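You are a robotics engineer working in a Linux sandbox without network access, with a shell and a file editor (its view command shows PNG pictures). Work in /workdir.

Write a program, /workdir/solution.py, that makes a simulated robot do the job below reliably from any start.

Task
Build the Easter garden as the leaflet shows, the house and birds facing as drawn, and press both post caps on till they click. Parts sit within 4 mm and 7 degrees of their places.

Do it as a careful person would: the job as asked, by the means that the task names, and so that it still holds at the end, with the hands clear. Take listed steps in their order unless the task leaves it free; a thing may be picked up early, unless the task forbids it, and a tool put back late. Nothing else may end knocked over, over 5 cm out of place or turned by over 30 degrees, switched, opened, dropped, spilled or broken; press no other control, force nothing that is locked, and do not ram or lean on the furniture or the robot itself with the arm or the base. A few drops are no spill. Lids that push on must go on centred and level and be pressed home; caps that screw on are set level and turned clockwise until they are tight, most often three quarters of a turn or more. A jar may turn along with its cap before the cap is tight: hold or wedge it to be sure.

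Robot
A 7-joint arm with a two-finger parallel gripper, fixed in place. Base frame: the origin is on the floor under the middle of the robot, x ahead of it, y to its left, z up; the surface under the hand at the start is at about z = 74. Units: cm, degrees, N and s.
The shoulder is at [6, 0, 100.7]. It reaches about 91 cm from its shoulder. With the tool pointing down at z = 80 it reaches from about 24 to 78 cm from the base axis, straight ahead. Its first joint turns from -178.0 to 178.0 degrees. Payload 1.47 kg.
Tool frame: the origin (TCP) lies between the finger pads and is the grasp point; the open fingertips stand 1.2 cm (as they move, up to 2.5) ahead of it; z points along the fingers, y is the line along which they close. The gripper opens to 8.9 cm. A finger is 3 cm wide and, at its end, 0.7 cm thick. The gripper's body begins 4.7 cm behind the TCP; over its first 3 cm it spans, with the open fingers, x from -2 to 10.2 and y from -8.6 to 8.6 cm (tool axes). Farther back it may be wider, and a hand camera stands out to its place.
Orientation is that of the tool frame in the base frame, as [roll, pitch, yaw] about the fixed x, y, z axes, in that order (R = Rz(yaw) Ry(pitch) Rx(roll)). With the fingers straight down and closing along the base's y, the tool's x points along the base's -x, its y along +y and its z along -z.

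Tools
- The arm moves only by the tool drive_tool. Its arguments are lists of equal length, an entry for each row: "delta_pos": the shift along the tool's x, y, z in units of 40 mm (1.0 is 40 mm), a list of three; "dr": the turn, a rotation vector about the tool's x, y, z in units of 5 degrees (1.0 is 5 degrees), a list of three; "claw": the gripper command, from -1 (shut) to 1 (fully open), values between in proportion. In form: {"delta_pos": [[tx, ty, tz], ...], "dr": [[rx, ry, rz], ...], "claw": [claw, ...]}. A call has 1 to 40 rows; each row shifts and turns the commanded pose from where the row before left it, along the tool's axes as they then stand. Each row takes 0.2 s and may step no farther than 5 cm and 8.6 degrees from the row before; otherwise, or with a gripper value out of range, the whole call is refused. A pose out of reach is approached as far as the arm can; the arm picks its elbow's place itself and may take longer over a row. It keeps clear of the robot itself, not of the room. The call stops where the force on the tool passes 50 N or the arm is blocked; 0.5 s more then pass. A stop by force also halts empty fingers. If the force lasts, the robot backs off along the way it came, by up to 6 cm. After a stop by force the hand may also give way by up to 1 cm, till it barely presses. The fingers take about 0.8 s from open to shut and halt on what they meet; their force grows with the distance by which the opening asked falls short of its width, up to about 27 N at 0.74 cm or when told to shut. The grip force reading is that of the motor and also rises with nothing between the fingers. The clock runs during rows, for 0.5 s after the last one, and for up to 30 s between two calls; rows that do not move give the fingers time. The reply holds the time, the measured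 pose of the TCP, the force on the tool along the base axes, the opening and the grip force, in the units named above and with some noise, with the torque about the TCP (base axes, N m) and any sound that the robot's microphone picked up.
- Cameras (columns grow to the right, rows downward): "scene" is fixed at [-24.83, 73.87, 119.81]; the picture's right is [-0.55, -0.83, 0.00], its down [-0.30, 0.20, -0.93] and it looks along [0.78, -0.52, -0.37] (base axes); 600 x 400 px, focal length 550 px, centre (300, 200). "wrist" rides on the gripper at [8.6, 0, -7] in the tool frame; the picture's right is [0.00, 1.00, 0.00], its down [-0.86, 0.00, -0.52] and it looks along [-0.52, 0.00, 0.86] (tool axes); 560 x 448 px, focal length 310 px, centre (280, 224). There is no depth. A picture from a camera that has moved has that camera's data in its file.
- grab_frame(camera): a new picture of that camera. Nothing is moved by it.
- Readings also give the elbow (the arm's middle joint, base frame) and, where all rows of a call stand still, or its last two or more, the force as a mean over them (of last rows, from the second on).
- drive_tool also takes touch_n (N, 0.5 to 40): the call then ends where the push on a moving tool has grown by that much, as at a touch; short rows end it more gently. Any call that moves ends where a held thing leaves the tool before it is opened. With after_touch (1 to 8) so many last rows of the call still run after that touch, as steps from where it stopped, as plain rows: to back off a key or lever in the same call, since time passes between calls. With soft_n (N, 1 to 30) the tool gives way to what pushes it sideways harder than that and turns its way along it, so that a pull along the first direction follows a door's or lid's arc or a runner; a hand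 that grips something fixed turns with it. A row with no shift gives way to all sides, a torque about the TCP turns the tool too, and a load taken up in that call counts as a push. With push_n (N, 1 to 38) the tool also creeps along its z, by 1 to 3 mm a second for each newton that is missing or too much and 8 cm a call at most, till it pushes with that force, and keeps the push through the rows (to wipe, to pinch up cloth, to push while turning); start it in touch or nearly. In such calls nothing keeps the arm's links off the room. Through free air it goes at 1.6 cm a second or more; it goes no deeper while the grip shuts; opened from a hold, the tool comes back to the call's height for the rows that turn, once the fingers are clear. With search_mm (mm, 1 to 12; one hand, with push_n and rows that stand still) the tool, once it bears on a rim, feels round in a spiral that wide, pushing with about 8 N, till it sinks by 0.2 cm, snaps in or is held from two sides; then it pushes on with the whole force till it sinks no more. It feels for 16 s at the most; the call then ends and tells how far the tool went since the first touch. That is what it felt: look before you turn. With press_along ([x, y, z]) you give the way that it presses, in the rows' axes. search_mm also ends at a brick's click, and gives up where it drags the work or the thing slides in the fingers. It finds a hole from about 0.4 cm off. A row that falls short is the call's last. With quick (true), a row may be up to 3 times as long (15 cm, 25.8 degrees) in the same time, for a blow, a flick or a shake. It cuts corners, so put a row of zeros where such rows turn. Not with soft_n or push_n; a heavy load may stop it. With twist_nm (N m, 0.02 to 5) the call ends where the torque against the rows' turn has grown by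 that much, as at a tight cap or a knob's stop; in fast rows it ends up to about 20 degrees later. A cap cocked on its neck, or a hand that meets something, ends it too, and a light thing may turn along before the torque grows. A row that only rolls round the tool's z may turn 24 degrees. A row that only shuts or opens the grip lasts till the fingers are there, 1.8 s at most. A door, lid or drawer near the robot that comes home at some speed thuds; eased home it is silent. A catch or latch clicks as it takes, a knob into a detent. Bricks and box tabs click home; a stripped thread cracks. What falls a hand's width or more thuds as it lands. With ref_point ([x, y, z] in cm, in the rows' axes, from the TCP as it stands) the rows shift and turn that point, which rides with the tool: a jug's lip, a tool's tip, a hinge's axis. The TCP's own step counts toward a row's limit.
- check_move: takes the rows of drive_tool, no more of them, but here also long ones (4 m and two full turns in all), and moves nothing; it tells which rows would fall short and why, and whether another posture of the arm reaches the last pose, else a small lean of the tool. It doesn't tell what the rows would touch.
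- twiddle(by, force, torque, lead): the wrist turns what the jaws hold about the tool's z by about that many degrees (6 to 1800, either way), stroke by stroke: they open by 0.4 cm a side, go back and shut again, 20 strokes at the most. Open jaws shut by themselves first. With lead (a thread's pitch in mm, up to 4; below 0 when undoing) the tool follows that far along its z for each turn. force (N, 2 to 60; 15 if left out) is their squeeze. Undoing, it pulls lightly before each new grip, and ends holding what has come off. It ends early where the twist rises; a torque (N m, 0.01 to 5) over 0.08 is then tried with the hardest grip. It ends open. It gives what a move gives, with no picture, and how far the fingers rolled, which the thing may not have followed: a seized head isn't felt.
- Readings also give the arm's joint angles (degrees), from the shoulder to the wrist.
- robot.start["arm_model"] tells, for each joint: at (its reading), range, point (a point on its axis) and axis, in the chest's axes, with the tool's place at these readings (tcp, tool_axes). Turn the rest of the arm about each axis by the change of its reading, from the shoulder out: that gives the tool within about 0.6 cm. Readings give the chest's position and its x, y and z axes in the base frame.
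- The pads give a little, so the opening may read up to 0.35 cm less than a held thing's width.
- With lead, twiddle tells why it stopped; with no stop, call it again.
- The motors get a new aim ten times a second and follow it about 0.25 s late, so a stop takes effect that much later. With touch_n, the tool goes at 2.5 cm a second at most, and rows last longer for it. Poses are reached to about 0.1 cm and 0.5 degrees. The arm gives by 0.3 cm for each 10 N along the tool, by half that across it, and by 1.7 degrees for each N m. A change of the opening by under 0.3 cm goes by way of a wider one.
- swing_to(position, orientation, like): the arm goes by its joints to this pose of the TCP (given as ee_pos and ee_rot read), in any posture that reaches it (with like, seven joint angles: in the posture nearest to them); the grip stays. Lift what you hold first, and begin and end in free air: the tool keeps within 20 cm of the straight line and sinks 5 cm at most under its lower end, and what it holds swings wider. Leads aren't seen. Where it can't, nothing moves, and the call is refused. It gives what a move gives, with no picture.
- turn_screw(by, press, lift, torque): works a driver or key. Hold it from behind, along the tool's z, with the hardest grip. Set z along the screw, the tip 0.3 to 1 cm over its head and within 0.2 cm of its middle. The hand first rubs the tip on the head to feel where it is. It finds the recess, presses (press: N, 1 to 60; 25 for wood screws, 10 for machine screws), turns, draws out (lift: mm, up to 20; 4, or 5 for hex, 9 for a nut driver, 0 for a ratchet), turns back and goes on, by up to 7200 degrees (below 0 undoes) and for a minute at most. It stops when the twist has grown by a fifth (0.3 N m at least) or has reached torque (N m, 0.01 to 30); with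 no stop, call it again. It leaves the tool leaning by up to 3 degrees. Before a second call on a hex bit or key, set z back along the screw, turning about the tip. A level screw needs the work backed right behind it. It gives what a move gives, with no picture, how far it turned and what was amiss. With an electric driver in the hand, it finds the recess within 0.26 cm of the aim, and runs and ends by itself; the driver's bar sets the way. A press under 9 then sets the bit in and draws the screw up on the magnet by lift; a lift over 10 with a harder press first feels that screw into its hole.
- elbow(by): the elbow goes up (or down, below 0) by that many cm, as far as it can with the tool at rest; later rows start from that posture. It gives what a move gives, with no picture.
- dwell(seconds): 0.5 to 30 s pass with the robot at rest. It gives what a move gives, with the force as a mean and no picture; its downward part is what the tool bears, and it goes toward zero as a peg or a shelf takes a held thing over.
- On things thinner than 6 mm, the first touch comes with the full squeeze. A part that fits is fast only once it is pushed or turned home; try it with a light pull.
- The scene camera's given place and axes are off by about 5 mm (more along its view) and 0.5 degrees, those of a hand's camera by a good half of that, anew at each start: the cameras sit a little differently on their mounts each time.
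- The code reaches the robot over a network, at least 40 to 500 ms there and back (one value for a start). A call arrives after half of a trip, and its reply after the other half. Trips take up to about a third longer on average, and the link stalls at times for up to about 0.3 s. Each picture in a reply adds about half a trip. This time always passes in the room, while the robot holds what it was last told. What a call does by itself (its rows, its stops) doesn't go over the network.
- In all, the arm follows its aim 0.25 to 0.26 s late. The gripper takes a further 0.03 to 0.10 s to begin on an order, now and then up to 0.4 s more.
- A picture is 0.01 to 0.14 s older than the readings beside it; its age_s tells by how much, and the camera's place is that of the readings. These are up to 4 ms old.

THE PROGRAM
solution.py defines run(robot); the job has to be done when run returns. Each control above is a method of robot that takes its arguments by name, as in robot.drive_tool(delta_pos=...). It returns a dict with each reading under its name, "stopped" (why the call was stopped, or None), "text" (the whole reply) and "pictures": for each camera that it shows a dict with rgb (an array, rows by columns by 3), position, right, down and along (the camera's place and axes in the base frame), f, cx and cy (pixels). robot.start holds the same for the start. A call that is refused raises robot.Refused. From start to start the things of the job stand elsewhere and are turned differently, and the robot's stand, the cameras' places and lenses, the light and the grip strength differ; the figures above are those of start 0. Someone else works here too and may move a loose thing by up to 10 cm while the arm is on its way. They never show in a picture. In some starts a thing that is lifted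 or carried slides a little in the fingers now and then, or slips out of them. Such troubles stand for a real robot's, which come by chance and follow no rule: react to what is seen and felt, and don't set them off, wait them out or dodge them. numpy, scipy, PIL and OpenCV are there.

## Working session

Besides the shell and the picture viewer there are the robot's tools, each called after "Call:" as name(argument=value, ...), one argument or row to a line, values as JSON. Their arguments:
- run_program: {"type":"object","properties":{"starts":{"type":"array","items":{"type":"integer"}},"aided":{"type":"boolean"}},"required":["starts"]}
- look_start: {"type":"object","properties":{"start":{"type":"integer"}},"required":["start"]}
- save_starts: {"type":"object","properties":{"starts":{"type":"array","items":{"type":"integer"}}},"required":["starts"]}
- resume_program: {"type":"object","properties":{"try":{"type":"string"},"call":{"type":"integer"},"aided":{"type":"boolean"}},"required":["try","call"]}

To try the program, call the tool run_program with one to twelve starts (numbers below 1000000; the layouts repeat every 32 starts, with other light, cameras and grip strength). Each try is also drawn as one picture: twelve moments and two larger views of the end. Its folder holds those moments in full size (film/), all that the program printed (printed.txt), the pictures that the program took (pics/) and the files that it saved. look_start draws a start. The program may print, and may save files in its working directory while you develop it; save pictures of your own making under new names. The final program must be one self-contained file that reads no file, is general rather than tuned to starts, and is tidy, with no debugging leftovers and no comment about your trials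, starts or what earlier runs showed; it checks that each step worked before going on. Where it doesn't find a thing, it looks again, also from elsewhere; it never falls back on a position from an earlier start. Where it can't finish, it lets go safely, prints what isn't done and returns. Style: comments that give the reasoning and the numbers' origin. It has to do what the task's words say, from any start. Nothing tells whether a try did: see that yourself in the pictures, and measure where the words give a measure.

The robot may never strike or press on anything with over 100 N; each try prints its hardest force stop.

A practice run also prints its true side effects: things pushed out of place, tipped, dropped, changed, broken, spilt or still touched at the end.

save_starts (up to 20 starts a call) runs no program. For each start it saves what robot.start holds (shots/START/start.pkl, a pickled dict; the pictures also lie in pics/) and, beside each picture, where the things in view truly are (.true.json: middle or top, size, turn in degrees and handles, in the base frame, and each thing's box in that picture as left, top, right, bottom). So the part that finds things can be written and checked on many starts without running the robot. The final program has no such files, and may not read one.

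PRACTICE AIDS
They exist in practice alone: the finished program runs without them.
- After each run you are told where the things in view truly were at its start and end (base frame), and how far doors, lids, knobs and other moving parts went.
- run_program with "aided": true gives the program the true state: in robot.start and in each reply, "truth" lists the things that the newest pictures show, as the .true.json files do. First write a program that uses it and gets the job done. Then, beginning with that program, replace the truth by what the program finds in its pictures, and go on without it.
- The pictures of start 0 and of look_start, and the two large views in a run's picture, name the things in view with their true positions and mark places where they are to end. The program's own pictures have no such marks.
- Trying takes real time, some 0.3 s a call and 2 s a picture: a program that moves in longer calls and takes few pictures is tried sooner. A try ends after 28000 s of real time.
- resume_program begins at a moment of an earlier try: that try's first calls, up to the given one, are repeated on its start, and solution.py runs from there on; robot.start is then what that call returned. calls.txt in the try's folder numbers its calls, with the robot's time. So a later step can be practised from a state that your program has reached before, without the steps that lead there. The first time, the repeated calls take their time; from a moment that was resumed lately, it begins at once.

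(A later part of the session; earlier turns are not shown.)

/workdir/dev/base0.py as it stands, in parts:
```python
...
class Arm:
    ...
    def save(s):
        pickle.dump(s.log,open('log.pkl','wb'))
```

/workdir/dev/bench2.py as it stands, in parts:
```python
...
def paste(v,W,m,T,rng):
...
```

View /workdir/v/a.png

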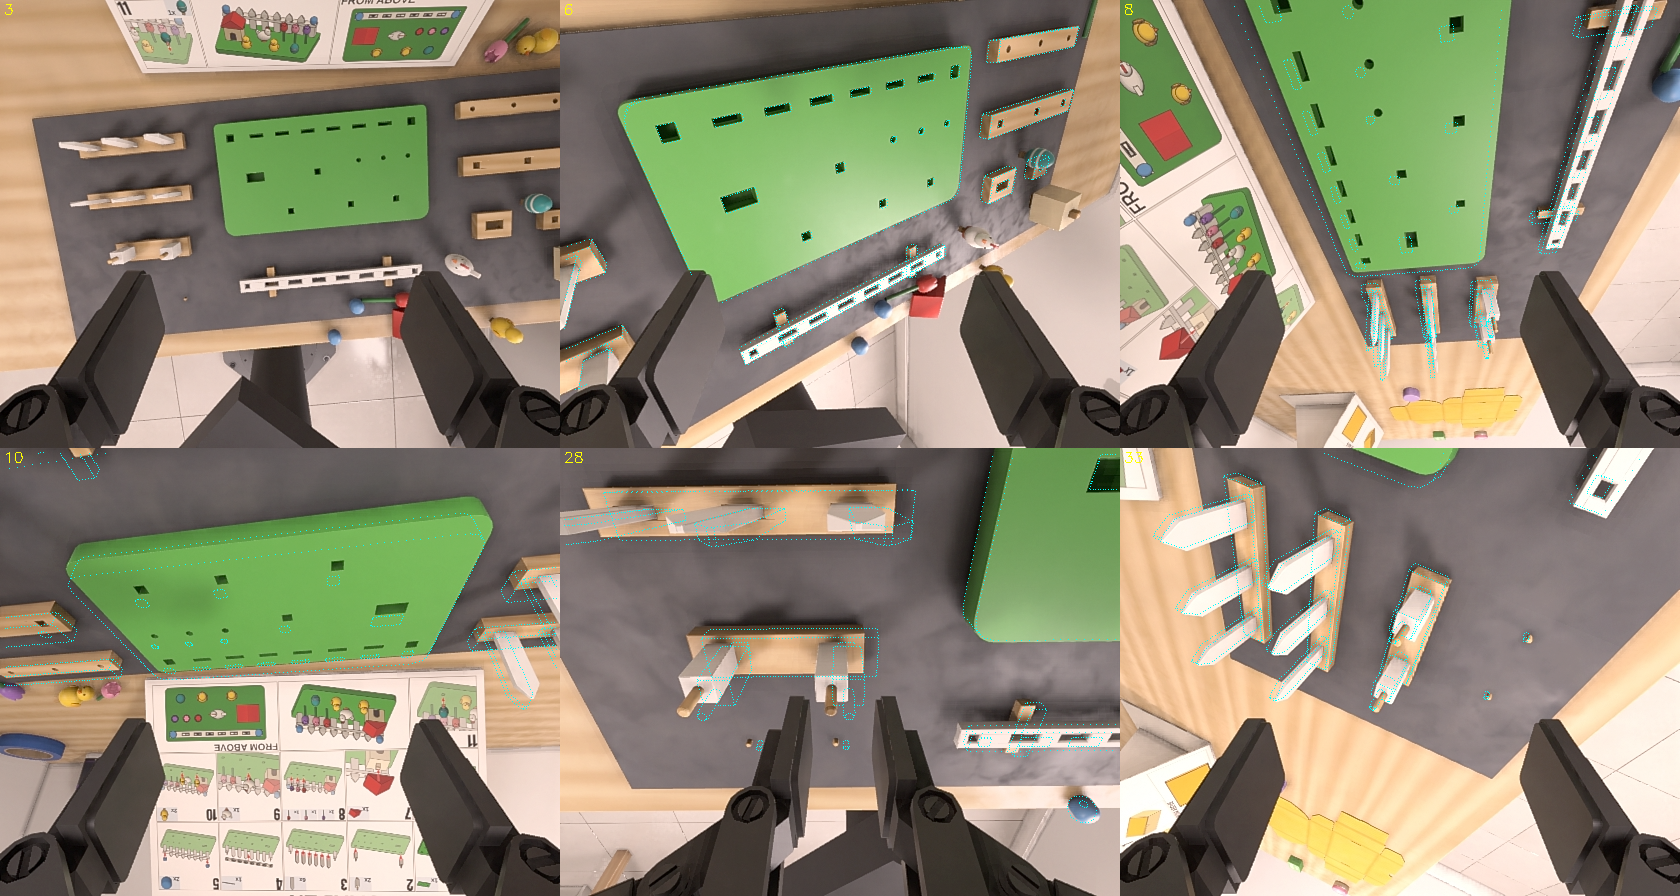

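```bash
cd /workdir; ls runs/027_start32 runs/027_start32/film; ls runs/027_start32/pics | head -20; head -30 runs/027_start32/calls.txt | cut -c1-260; head -40 runs/027_start32/log.txt | cut -c1-220
```

```text
runs/027_start32:
calls.txt
film
film.png
log.txt
pics
pics.pkl
printed.txt
solution.py
state0024.pkl
state0028.pkl
state0074.pkl
state0079.pkl
state0127.pkl
state0151.pkl
state0181.pkl
state0253.pkl
state0281.pkl
state0321.pkl
state0328.pkl
state0506.pkl
state0529.pkl
state0561.pkl
state0624.pkl
state0686.pkl
state0751.pkl
state0772.pkl
state0791.pkl
state0816.pkl
state0825.pkl
state0835.pkl
state0876.pkl
state0935.pkl
state0950.pkl
state1010.pkl
state1047.pkl
state1100.pkl
state1159.pkl
state1177.pkl
state1293.pkl
state1325.pkl
state1347.pkl
state1380.pkl
state1410.pkl
state1426.pkl

runs/027_start32/film:
00_0s.png
01_73s.png
02_160s.png
03_252s.png
04_396s.png
05_616s.png
06_941s.png
07_1165s.png
08_1437s.png
09_1775s.png
10_2426s.png
11_2812s.png
000_scene.json
000_scene.png
000_wrist.json
000_wrist.png
001_scene.json
001_scene.png
003_wrist.json
003_wrist.png
007_wrist.json
007_wrist.png
009_wrist.json
009_wrist.png
012_wrist.json
012_wrist.png
014_wrist.json
014_wrist.png
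017_wrist.json
017_wrist.png
019_wrist.json
019_wrist.png
1 0.1 s grab_frame
2 3.9 s swing_to
3 4.1 s grab_frame
4 5.4 s drive_tool
5 7.2 s swing_to
6 7.4 s grab_frame
7 9.3 s swing_to
8 9.5 s grab_frame
9 12.2 s swing_to
10 12.4 s grab_frame
11 15.4 s swing_to
12 15.6 s grab_frame
13 17.6 s swing_to
14 17.8 s grab_frame
15 19.6 s swing_to
16 19.8 s grab_frame
17 21.6 s swing_to
18 21.7 s grab_frame
19 23.9 s swing_to
20 24.1 s grab_frame
21 26.4 s swing_to
22 26.6 s grab_frame
23 28.1 s swing_to
24 28.4 s grab_frame
25 60.7 s drive_tool
26 63.4 s swing_to
27 64.5 s drive_tool
28 64.7 s grab_frame
29 66.5 s drive_tool
30 68.2 s swing_to
[  24    32]   track -> holders True [ 0.19 -0.9 ] -0.37
[  24    42]   identify -> roof [12.24 -8.96  0.45] tilt 9 yaw 1 sup 0.68 paint 1.8 area 110.4 merit 429.6
[  24    46]   identify -> house [34.23 -1.1   3.03] tilt 179 yaw -86 sup 0.71 paint 2.3 area 164.7 merit 728.8
[  24    55]   identify -> hen [17.5   0.77  3.08] tilt 0 yaw 145 sup 0.68 paint 1.7 area 65.2 merit 247.9
[  24    64]   identify -> chick [29.59 29.65  0.03] tilt 93 yaw -80 sup 0.65 paint 2.0 area 99.3 merit 396.6
[  24    68]   identify -> chick [ 24.57 -10.04   1.88] tilt 16 yaw -74 sup 0.68 paint 1.3 area 50.7 merit 170.0
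[  24    80]   identify -> egg [28.39  8.14  2.2 ] tilt 0 yaw 24 sup 0.77 paint 0.3 area 70.3 merit 183.8
[  24    87]   identify -> cap [ 3.48 -5.16  0.36] tilt 82 yaw 135 sup 0.58 paint 1.8 area 31.4 merit 112.8
[  24    91]   identify -> cap [ -0.16 -10.08  -0.21] tilt 96 yaw -91 sup 0.63 paint 1.2 area 28.9 merit 90.5
[  24    93]   identify -> red tulip [ 8.14 -4.65 -0.06] tilt 81 yaw 66 sup 0.80 paint 1.1 area 33.6 merit 117.4
[  24    96]   identify -> pink tulip [25.57 30.47 -0.55] tilt 67 yaw 149 sup 0.72 paint 1.1 area 74.8 merit 243.6
[  24    99]   identify -> purple tulip [37.34 24.97  0.  ] tilt 88 yaw -3 sup 0.72 paint 1.4 area 53.9 merit 192.9
[  24    99] get_bearings -> kit [41.51 23.81 74.54] mount [-0.28 -0.25 -0.03] leaflet [-2.8  29.09 -0.6 ] tilt 0 yaw -3
[  24    99] work_on ==== 0 post move 0
[  24   100]   plan -> to plate [-12.84  21.     0.87] tilt 0 yaw 90 cost 0.0 risk 0.0 w 1.60 open 2.4 lean 0/0 cam [-0.  1. -0.] [-1. -0. -0.] tcp [0.   0.   4.31]
[  28   112]       track -> holders True [0.31 0.22] 0.35
[  28   112]       SETBACK in last_look it isn't where it was
[  28   112]     SETBACK in pick it isn't where it was
[  28   112]   SETBACK in work_on it isn't where it was
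[  28   112] work_on ==== 0 post move 1
[  35   119]   identify -> post [-22.25   6.11   2.6 ] tilt 0 yaw 89 sup 0.68 paint 1.9 area 19.2 merit 76.6
[  35   120]   plan -> to plate [-12.84  20.71   0.87] tilt 0 yaw -180 cost 0.3 risk 0.3 w 1.60 open 2.4 lean 0/0 cam [ 0.  1. -0.] [-1. -0. -0.] tcp [0.   0.   5.11]
[  38   123]     last_look -> [-0.01  0.01  0.01]
[  42   128]   pick -> gap 1.61 of 1.6 off [0.01 0.   0.13]
[  47   134]     track -> plate True [-1.08 -0.28] 0.06
[  47   134]   regard -> True foot moved [ 0.02 -0.08 -0.34] turn(tool) [ 0.4  2.2 -0.3] spin 0.3
[  50   137]     regard -> True foot moved [ 0.01 -0.    0.03] turn(tool) [ 0.  -0.4 -0.1] spin 0.1
[  52   143]       . 3.5 F [0.3, 0.3, 1.4] gap 1.61 foot [-0.13  0.    0.56] 0.3 | row 26: TOUCH | 
[  53   146]       . 10.0 F [0.1, -0.3, 0.8] gap 1.61 foot [-0.12 -0.02  0.56] 0.2 | row 8: TOUCH | 
[  53   146]     sink -> aim [-0. -0.] -0.0 hover [0.  0.1 1.5] end [-0.12 -0.02  0.56] 0.2 F [ 0.1 -0.3  0.8]
[  55   149]     held_sideways -> False
[  57   152]     regard -> True foot moved [ 0.29 -0.04  0.1 ] turn(tool) [-0.1 -1.5 -0.1] spin 0.1
[  59   157]       . 3.5 F [2.4, -1.4, 0.5] gap 1.61 foot [-0.   -0.03  0.92] -0.3 | row 18: TOUCH | 
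[  60   160]       . 3.5 F [2.3, -0.9, 0.8] gap 1.61 foot [ 0.03 -0.01  0.95] -0.2 | row 9: TOUCH | 
[  60   160]     sink -> aim [ 0. -0.] 0.0 hover [0.05 0.14 1.35] end [ 0.03 -0.01  0.95] -0.2 F [ 2.3 -0.9  0.8]
[  61   164]       . 7.0 F [2.0, -1.0, 1.2] gap 1.61 foot [-0.03 -0.06  0.89] -0.3 | row 13: TOUCH | 
[  62   168]       . 7.0 F [1.7, -1.2, 0.3] gap 1.61 foot [ 0.   -0.04  0.91] -0.3 | row 13: TOUCH | 
[  62   168]     sink -> HARD aim [ 0.03 -0.01] -0.2 hover [ 0.03 -0.01  0.95] end [ 0.   -0.04  0.91] -0.3 F [ 1.7 -1.2  0.3]
[  65   172]       . 3.5 F [0.2, -0.1, -0.1] gap 1.61 foot [0.05 0.07 0.99] 0.2 | row 13: TOUCH | 
[  66   174]       . 3.5 F [0.1, -0.2, 0.9] gap 1.61 foot [-0.    0.15  0.99] 0.2 | row 6: TOUCH | 
```

```bash
cd /workdir; cat src/d_vision.py src/h_scout.py
```

```text
# ---------------------------------------------------------------------------------------------
# Pictures, and fitting a model's outline to the edges in them
# ---------------------------------------------------------------------------------------------

def camera_pose(picture):
    axes = np.array([picture["right"], picture["down"], picture["along"]]).T
    return pose(picture["position"], Rotation.from_matrix(axes).as_matrix())


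class View:
    """A picture and its camera. `mount` is the camera's error on its mount, shared by all its views."""

    def __init__(self, picture, mount, tool=None, gap=None):
        self.given, self.mount, self.tool, self.gap = camera_pose(picture), mount, tool, gap
        self.f, self.centre = picture["f"], np.array([picture["cx"], picture["cy"]]) - 0.5
        self.rgb = np.ascontiguousarray(picture["rgb"], np.uint8)
        self.size = np.array(self.rgb.shape[1::-1])
        self.heeded = np.ones(self.rgb.shape[:2], np.float32)  # 0 where edges don't count
        self.mask_fingers()

    @property
    def T(self):
        return self.given @ self.mount

    def mask_fingers(self, pads_too=True):
        """Notes where the fingers don't hide the view. What they hold shows in front of their pads."""
        fingers = np.zeros(self.rgb.shape[:2], np.uint8)
        for corners in finger_blocks(self.gap) if self.tool is not None else ():
            pixels = self.pixels(apply(self.tool, corners[pads_too | (corners[:, 0] > 0)]))
            cv2.fillConvexPoly(fingers, cv2.convexHull(pixels.round().astype(np.int32)), 1)
        self.clear = cv2.dilate(fingers, np.ones((7, 7), np.uint8)) == 0

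    def pixels(self, points):
        seen = apply(inv(self.T), points)
        return seen[..., :2] / np.maximum(seen[..., 2:], 0.5) * self.f + self.centre

    def cells(self, points, R, offsets):
        """For many turns and offsets of some points: their columns and rows in a map with a border of one pixel."""
        axes, eye = self.T[:3, :3], self.T[:3, 3]
        seen = points @ np.float32(R.transpose(0, 2, 1) @ axes) + np.float32((offsets - eye) @ axes)[:, None]
        pixels = seen[..., :2] / np.maximum(seen[..., 2:], 0.5) * self.f + np.float32(self.centre + 1.5)
        return np.moveaxis(np.clip(pixels, 0, self.size + 1).astype(np.int32), -1, 0)

    def rays(self, pixels):
        return unit(np.c_[(pixels - self.centre) / self.f, np.ones(len(pixels))]) @ self.T[:3, :3].T

    def on_level(self, pixels, z):
        """Where the pixels' rays meet a level plane."""
        rays, origin = self.rays(pixels), self.T[:3, 3]
        return origin + rays * ((z - origin[2]) / np.minimum(rays[:, 2], -1e-3))[:, None]

    def shows(self, pixels, border=4):
        """Whether the pixels lie in the picture and beside the fingers."""
        at = np.clip(np.round(pixels), 0, self.size - 1).astype(int)
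        return ((pixels >= border) & (pixels < self.size - border)).all(-1) & self.clear[at[..., 1], at[..., 0]]


def hidden(things, origin, points, slack=0.05):
    """Which points one of the things (pairs of a model and a pose) hides from the origin."""
    reach, rays = np.linalg.norm(points - origin, axis=1), unit(points - origin)
    covered = np.zeros(len(points), bool)
    for model, T in things:
        to = apply(T, model.middle) - origin
        near = np.nonzero(to @ to - (rays @ to) ** 2 < model.radius ** 2)[0]
        if len(near):
            covered[near] |= cast(model.bulk, apply(inv(T), origin), rays[near] @ T[:3, :3])[0] < reach[near] - slack
    return covered


def outline(model, T, view, others=(), footed=False):
    """Points of the model where the picture should show an edge, and that edge's normals in the picture.

    They lie 2.5 px apart. Where the foot matters most (`footed`), its edges get four times as many,
    and the top, where a tulip's petals leave the model's outline, gets none.
    """
    origin = apply(inv(T), view.T[:3, 3])
    facing = (model.sides * (origin - model.edges[:, :1])).sum(-1) > 0
    crease = facing.all(1) & model.sharp
    chosen = (facing[:, 0] != facing[:, 1]) | crease
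    edges, crease = model.edges[chosen], crease[chosen]
    along = np.diff(view.pixels(apply(T, edges)), axis=1)[:, 0]
    length = np.linalg.norm(along, axis=1)
    spacing = np.where(footed & (edges[..., 2].max(1) < PEG + 0.03), 0.6, 2.5)
    count = np.where(length < 0.5, 0, np.clip(length / spacing, 1, 60)).astype(int)
    edge = np.repeat(np.arange(len(edges)), count)
    share = (np.arange(len(edge)) - (np.cumsum(count) - count)[edge] + 0.5) / count[edge]
    points = edges[edge, 0] + share[:, None] * (edges[edge, 1] - edges[edge, 0])
    pixels = view.pixels(apply(T, points))
    keep = view.shows(pixels) & ~(footed & (points[:, 2] > 6.3))
    keep[keep] = ~hidden([(model, T), *others], view.T[:3, 3], apply(T, points[keep]))
    points, pixels, edge = points[keep], pixels[keep], edge[keep]
    normals = unit(along[edge])[:, ::-1] * [1, -1]
    left, right = (cast(model.solids, origin, view.rays(pixels + side * normals) @ T[:3, :3])[1]
                   for side in (1.2, -1.2))
    keep = (model.paints[left] != model.paints[right]) | (crease[edge] & (left == right) & (left >= 0))
    return points[keep], normals[keep]


def nearest_edges(view, pixels, normals, reach):
    """How far along its normal from each pixel an edge lies, and how plain it is (0 to 1)."""
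    t = np.arange(-reach - 1, reach + 1.01, 0.25)
    line = pixels[:, None] + t[:, None] * normals[:, None]
    image, across = view.rgb.astype(np.float32), normals[:, None, ::-1] * [1, -1]
    profile = sum(cv2.remap(image, np.float32(line + side * across), None, cv2.INTER_CUBIC) for side in (-1, 0, 1)) / 3
    slope, t = np.linalg.norm(profile[:, 4:] - profile[:, :-4], axis=2), t[3:-3]
    before, middle, after = slope[:, :-2], slope[:, 1:-1], slope[:, 2:]
    merit = ((middle >= before) & (middle > after)) * np.minimum(middle, 40) * np.exp(-0.5 * (t / (0.6 * reach)) ** 2)
    merit *= cv2.remap(view.heeded, np.float32(line[:, 3:-3]), None, cv2.INTER_NEAREST)
    best = np.arange(len(merit)), merit.argmax(1)
    a, b, c = before[best], middle[best], after[best]
    found = merit[best] > 0
    # The grain makes slopes of about 4 levels a pixel; from 19 on an edge counts in full.
    return t[best[1]] + found * 0.125 * (a - c) / np.minimum(a - 2 * b + c, -1e-6), found * np.clip((b - 4) / 15, 0, 1)


def match(model, T, views, reach, others=(), footed=False):
    """For each view: the outline's points and normals, the pixels of the edges found, and their weights."""
    matches = []
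    for view in views:
        points, normals = outline(model, T, view, others, footed)
        if len(points):
            pixels = view.pixels(apply(T, points))
            offset, weight = nearest_edges(view, pixels, normals, reach)
            matches.append((view, points, normals, pixels + offset[:, None] * normals, weight))
    return matches


def misses(T, view, points, normals, pixels):
    return ((view.pixels(apply(T, points)) - pixels) * normals).sum(1)


def near(T0, about, shift, degrees, axes=np.eye(3)):
    """A prior: the pose is T0, give or take so much along and about each of the axes (columns)."""
    spread = np.r_[np.broadcast_to(shift, 3), np.radians(np.broadcast_to(degrees, 3))]
    return lambda T: (difference(T, T0, about).reshape(2, 3) @ axes).ravel() / spread


def fit(model, T, views, prior, reaches=(4, 2.5, 1.5), others=(), footed=False):
    """The pose near T whose outline lies on the pictures' edges, and the share of the outline that does."""
    noise = 1.0  # px; neighbouring samples err together, so each counts less than its own scatter says
    for reach in reaches:
        matches = match(model, T, views, reach, others, footed)
        for _ in range(4):
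            about = apply(T, model.middle)
            errors = [prior(T)]
            slopes = [np.array([prior(nudged(T, 1e-4 * step, about)) - errors[0] for step in np.eye(6)]).T / 1e-4]
            for view, points, normals, pixels, weight in matches:
                miss, world = misses(T, view, points, normals, pixels), apply(T, points)
                seen = apply(inv(view.T), world)
                pull = np.c_[normals, -(normals * seen[:, :2]).sum(1) / seen[:, 2]] * (view.f / seen[:, 2:])
                pull = pull @ view.T[:3, :3].T
                weight = np.sqrt(weight / (1 + (miss / (reach / 4)) ** 2)) / noise
                errors.append(weight * miss)
                slopes.append(weight[:, None] * np.c_[pull, np.cross(world - about, pull)])
            J = np.vstack(slopes)
            T = nudged(T, -np.linalg.solve(J.T @ J + np.eye(6), J.T @ np.concatenate(errors)), about)
    slack = 1.4 if footed else 0.9  # px; a held part is so near that the model's own errors show
    on_edge = [np.minimum(1, 2 * m[4]) * (np.abs(misses(T, *m[:4])) < slack) for m in matches]
    return T, np.concatenate(on_edge).mean() if matches else 0.0


def calibrate(plate, views, others=()):
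    """Corrects the views' mount in place, and gives the plate's pose and how well it fits.

    The plate lies level; seen from several sides, its holes tell its place from the camera's error.
    """
    mount, level = views[0].mount, np.eye(6)[[0, 1, 2, 5]]
    spread = np.r_[0.3, 0.3, 0.5, np.radians([0.3] * 3)]  # the mount's error, as the robot's sheet gives it

    def errors(x):
        mount[:] = nudged(np.eye(4), x[:6], np.zeros(3))
        T = nudged(plate, x[6:] @ level, plate[:3, 3])
        return np.concatenate([misses(T, *m[:4]) * np.sqrt(m[4]) for m in matches] + [x[:6] / spread])

    for reach in (8, 5, 3, 2, 1.5):
        matches = match(PLATE, plate, views, reach, others)
        x = np.r_[difference(mount, np.eye(4), np.zeros(3)), np.zeros(4)]
        x = least_squares(errors, x, loss="cauchy", f_scale=reach / 5, x_scale=np.r_[spread, 0.3, 0.3, 0.3, 0.01],
                          max_nfev=15).x
        errors(x)
        plate = nudged(plate, x[6:] @ level, plate[:3, 3])
    for view in views:
        view.mask_fingers()
    return plate, np.concatenate([np.abs(misses(plate, *m[:4])) < 0.9 for m in matches]).mean()


# ---------------------------------------------------------------------------------------------
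# Going about and looking
# ---------------------------------------------------------------------------------------------

class Setback(Exception):
    """Something didn't go as planned; the step begins again from what is seen then."""


class NoWay(Setback):
    """The arm can't get to a pose."""


class Scout:
    """Takes the hand from place to place, and keeps the world up to date with its camera."""

    TALLEST = 8.0  # no part reaches higher over the mat, however it lies
    # Overlapping views of the mat and its surroundings.
    SURVEY = ((-30, 8), (-10, -2), (14, 2), (36, -2), (48, 10), (38, 24), (24, 24))

    def __init__(self, robot):
        self.robot, self.arm, self.rng = robot, Arm(robot), np.random.default_rng(0)
        self.router = Router(self.arm.kinematics)
        self.world = None
        self.part, self.held = None, None  # what is in the hand, and its pose in the tool's frame
        self.gripped, self.grip = None, None  # that pose when the fingers shut on it, and their gap then
        self.lay = None  # its pose before it was lifted

    def load(self, gap=None):
        """The points that ride with the tool."""
        gap = self.arm.gap if gap is None else gap
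        points = [HAND, both_sides(FINGER, gap)[0], both_sides(KNUCKLE, gap)[0]]
        return np.vstack(points + ([apply(self.held, self.part.model.skin)] if self.part else []))

    def go_on(self):
        """After a move that should meet nothing."""
        if self.arm.stopped:
            raise Setback("the arm stopped: " + self.arm.stopped)

    def open_to(self, gap, relief):
        """Sets the empty fingers, high enough for them to meet nothing."""
        arm = self.arm
        if abs(arm.asked_gap - gap) > 0.01:
            clear = raised(relief, arm.aim, np.vstack([self.load(), self.load(gap)]))
            if clear[2, 3] > arm.aim[2, 3] + 1:
                arm.line(clear)
            arm.set_gap(gap)

    def travel(self, T, relief, sag=0.0):
        """Up, over and down to T. What the hand holds may hang lower than thought by `sag`."""
        arm, load = self.arm, self.load()
        load = np.vstack([load, load[len(HAND):] - sag * arm.aim[2, :3]]) if sag else load
        clear = raised(relief, arm.aim, load)
        if clear[2, 3] > arm.aim[2, 3] + 0.3:
            arm.line(clear)
            self.go_on()
        for refusals in range(4):
            swings = self.router.route(relief, arm.q, arm.T, raised(relief, T, load), load, refusals)
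            if swings is None:
                break
            try:
                for swing in swings:
                    arm.swing(*swing)
                    self.go_on()
            except self.robot.Refused:
                continue
            if arm.aim[2, 3] > T[2, 3] + 0.1:
                arm.line(T, touch_n=6)
                self.go_on()
            return
        raise NoWay("no way there")

    def views_of(self, points, distances, count, slant, skip=(), cautious=False):
        """Pictures of some points. Cautious, the hand stays over whatever may lie about unseen."""
        world = self.world
        relief = Relief(world.kit, world.shapes(), self.TALLEST) if cautious else world.relief()
        if self.part is None:
            self.open_to(Arm.WIDEST, relief)
        views, screens = [], world.screens(*skip)
        for T in self.router.viewpoints(self.arm, relief, screens, points, self.load(), distances, count, slant):
            with contextlib.suppress(NoWay):
                self.travel(T, relief)
                views.append(self.arm.look())
        return views

    def find_plate(self):
        """The plate's rough pose and the picture of it, taken high over the green things that the scene camera sees."""
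        arm = self.arm
        scene = View(self.robot.grab_frame(camera="scene")["pictures"]["scene"], np.eye(4))
        ahead = [turn(UP, a)[:2, 0] * 48 for a in (0, 35, -35, 70, -70)]
        for middle in [patch.mean(0) for patch in green_patches(scene)[:2]] + ahead:
            for _ in range(2):  # the second look is centred on the green that the first one shows
                T = arm.looking(np.r_[middle, TABLE_Z], -UP, 45, np.r_[middle, 0], 8)
                q, reached = arm.kinematics.inverse(T)
                if not reached[0]:
                    break
                try:
                    arm.swing(T, q[0])
                except self.robot.Refused:
                    break
                view = arm.look()
                plate, patches = plate_in(view), green_patches(view)
                if plate is not None:
                    return plate, view
                if not patches:
                    break
                middle = patches[0].mean(0)
        raise Setback("the plate wasn't found")

    def get_bearings(self):
        """Finds the kit, corrects the camera's mount on the plate, and notes where every part lies."""
        self.arm.mount[:] = np.eye(4)
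        plate, view = self.find_plate()
        self.world = world = World(plate, [view])
        world.leaflet.T = find_leaflet([Evidence(view, world)], world, self.rng)
        views = [view] + self.views_of(apply(plate, PLATE.corners), (27, 32), 3, 35, [world.plate], cautious=True)
        plate, support = calibrate(plate, views, world.screens(world.plate))
        if support < 0.7 or len(views) < 3:
            raise Setback("the pictures of the plate don't agree")
        leaflet, self.world = world.leaflet, World(plate, views)
        world, self.world.leaflet = self.world, leaflet
        views += self.survey()
        self.track(world.holders, views)
        leaflet.T = None
        leaflet.T = find_leaflet([Evidence(view, world) for view in views], world, self.rng)
        for part in [p for p in world.parts if p.T is None and not self.identify(p, views)]:
            with contextlib.suppress(Setback):  # it is looked for again when its turn comes
                self.search(part)

    def survey(self, spots=SURVEY, slant=0):
        places = [apply(self.world.kit, [(*at, 0)]) for at in spots]
        return [view for at in places
                for view in self.views_of(at, (36, 42), 1, slant, self.world.parts, cautious=True)]

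    def track(self, carrier, views):
        """Follows the plate or the holders, which lie loose on the table. Tells whether the views show it."""
        others = self.world.screens(carrier) + ([(self.part.model, self.arm.T @ self.held)] if self.part else [])

        def fitted(T):
            level = near(T, carrier.model.middle, (0.3, 0.3, 0.01), (0.01, 0.01, 1.5))
            return fit(carrier.model, T, views, level, (7, 4, 2.5, 1.5), others)

        T, support = fitted(carrier.T)
        if support < 0.6:
            fits = [fitted(shifted(carrier.T, by)) for by in box((-0.7, 0, 0.7), (-0.7, 0, 0.7), (0,))]
            T, support = max(fits, key=lambda f: f[1])
        if support > 0.5:
            self.world.shift(carrier, T)
        return support > 0.5

    def refind_plate(self):
        world = self.world
        views = self.views_of(apply(world.plate.T, [PLATE.middle]), (42,), 1, 0, world.things(), cautious=True)
        if not self.track(world.plate, views):
            plate, view = self.find_plate()
            world.shift(world.plate, shifted(plate, (world.kit[2, 3] - plate[2, 3]) * UP))
            self.track(world.plate, [view])

    def identify(self, part, views, around=None, within=np.inf, thorough=False):
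        """Looks for a part in the views, and notes where it lies. Gives the sighting, if there is one."""
        world = self.world
        evidences, others = [Evidence(view, world, [part]) for view in views], world.screens(part)
        sightings = [] if part.T is None else [Sighting(part.model, part.T, evidences, others)]
        for rank, place in enumerate(spot(part.model, evidences, world, around, within)[:8]):
            if rank >= 2 and any(s.holds and s.support > 0.7 for s in sightings):
                break
            sightings.append(recognise(part.model, place, evidences, world, others, self.rng))
        if not sightings:
            return None
        rough = max(sightings, key=lambda s: (s.holds, s.merit))
        best = rough if rough.holds and not thorough else refine(part.model, rough, evidences, others)
        if not (rough.holds or best.holds):
            return None
        part.T = best.T
        return best

    def search(self, part, around=None):
        """Looks for a part where it last was, and failing that all over the table."""
        def found_near(place):
            return self.identify(part, self.views_of(place[None], (32, 38), 3, 25, cautious=True), place, 20)

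        part.T = part.carrier = None
        if around is not None and found_near(around):
            return
        # Each search looks from new places, behind the plate and at the mat's far left too.
        spots = np.array(self.SURVEY + ((4, 22), (-18, 24), (-42, 14))) + self.rng.uniform(-4, 4, 2)
        views = self.survey(spots, self.rng.uniform(0, 35))
        if self.identify(part, views):
            return
        if not any(map(found_near, spot(part.model, [Evidence(view, self.world) for view in views], self.world)[:3])):
            part.put_off += 1
            raise Setback("it is nowhere to be seen")

    def locate(self, part):
        """Measures a loose part's pose from close by, and sees to it that its neighbours are as noted."""
        for _ in range(3):
            if part.T is None:
                self.search(part, part.lost_at)
            place = apply(part.T, part.model.core.middle)
            views = self.views_of(apply(part.T, part.model.corners), (20, 25, 31), 3, 35, [part])
            if len(views) < 2 or not self.identify(part, views, place, 12, thorough=True):
                self.search(part, place)
            elif np.linalg.norm(apply(part.T, part.model.core.middle) - place) < 4:  # else it was at the pictures' edge
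                self.review(views, part)
                return views
        raise Setback("its pose stays unclear")

    def review(self, views, but):
        """Checks the other loose parts that the views show, and looks for those that are gone."""
        world = self.world
        for part in [p for p in world.parts if p is not but and p.T is not None and p.carrier is None]:
            place = apply(part.T, part.model.core.middle)
            showing = [view for view in views if view.shows(view.pixels(place), 25)]
            if len(showing) < 2:
                continue
            evidences = [Evidence(view, world, [part]) for view in showing]
            sighting = Sighting(part.model, part.T, evidences, world.screens(part))
            if sighting.holds and sighting.support > 0.6:
                part.T = sighting.T
            elif sighting.area > part.model.radius ** 2 and not self.identify(part, views, place, 14):
                self.search(part, place)
```

```bash
cd /workdir; python3 - <<'E'
from PIL import Image
r='runs/027_start32/'
ims=[Image.open(r+'pics/000_scene.png'),Image.open(r+'pics/000_wrist.png'),Image.open(r+'pics/001_scene.png'),Image.open(r+'pics/003_wrist.png'),Image.open(r+'film/00_0s.png'),Image.open(r+'film/01_73s.png')]
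W=Image.new('RGB',(1800,900))
for i,m in enumerate(ims):
    m=m.convert('RGB'); m.thumbnail((600,450)); W.paste(m,((i%3)*600,(i//3)*450))
W.save('v/a.png')
E
cat runs/027_start32/printed.txt | head -20
```

```text
The post: it isn't where it was.
The post: it isn't where it was.
The picket: it sits too badly in the fingers.
The picket: it didn't go in.
The picket: the hand can't get at it.
The picket: it didn't go in.
The picket: it isn't where it was.
The picket: the hand can't get at it.
The picket: it didn't go in.
The picket: it isn't where it was.
The picket: its pose stays unclear.
The picket: its pose stays unclear.
The picket: it isn't where it was.
The picket: it isn't where it was.
The picket: its pose stays unclear.
The picket: its pose stays unclear.
The picket: the fingers didn't get it.
The picket: it isn't where it was.
The picket: the fingers didn't get it.
The picket: its pose stays unclear.
```

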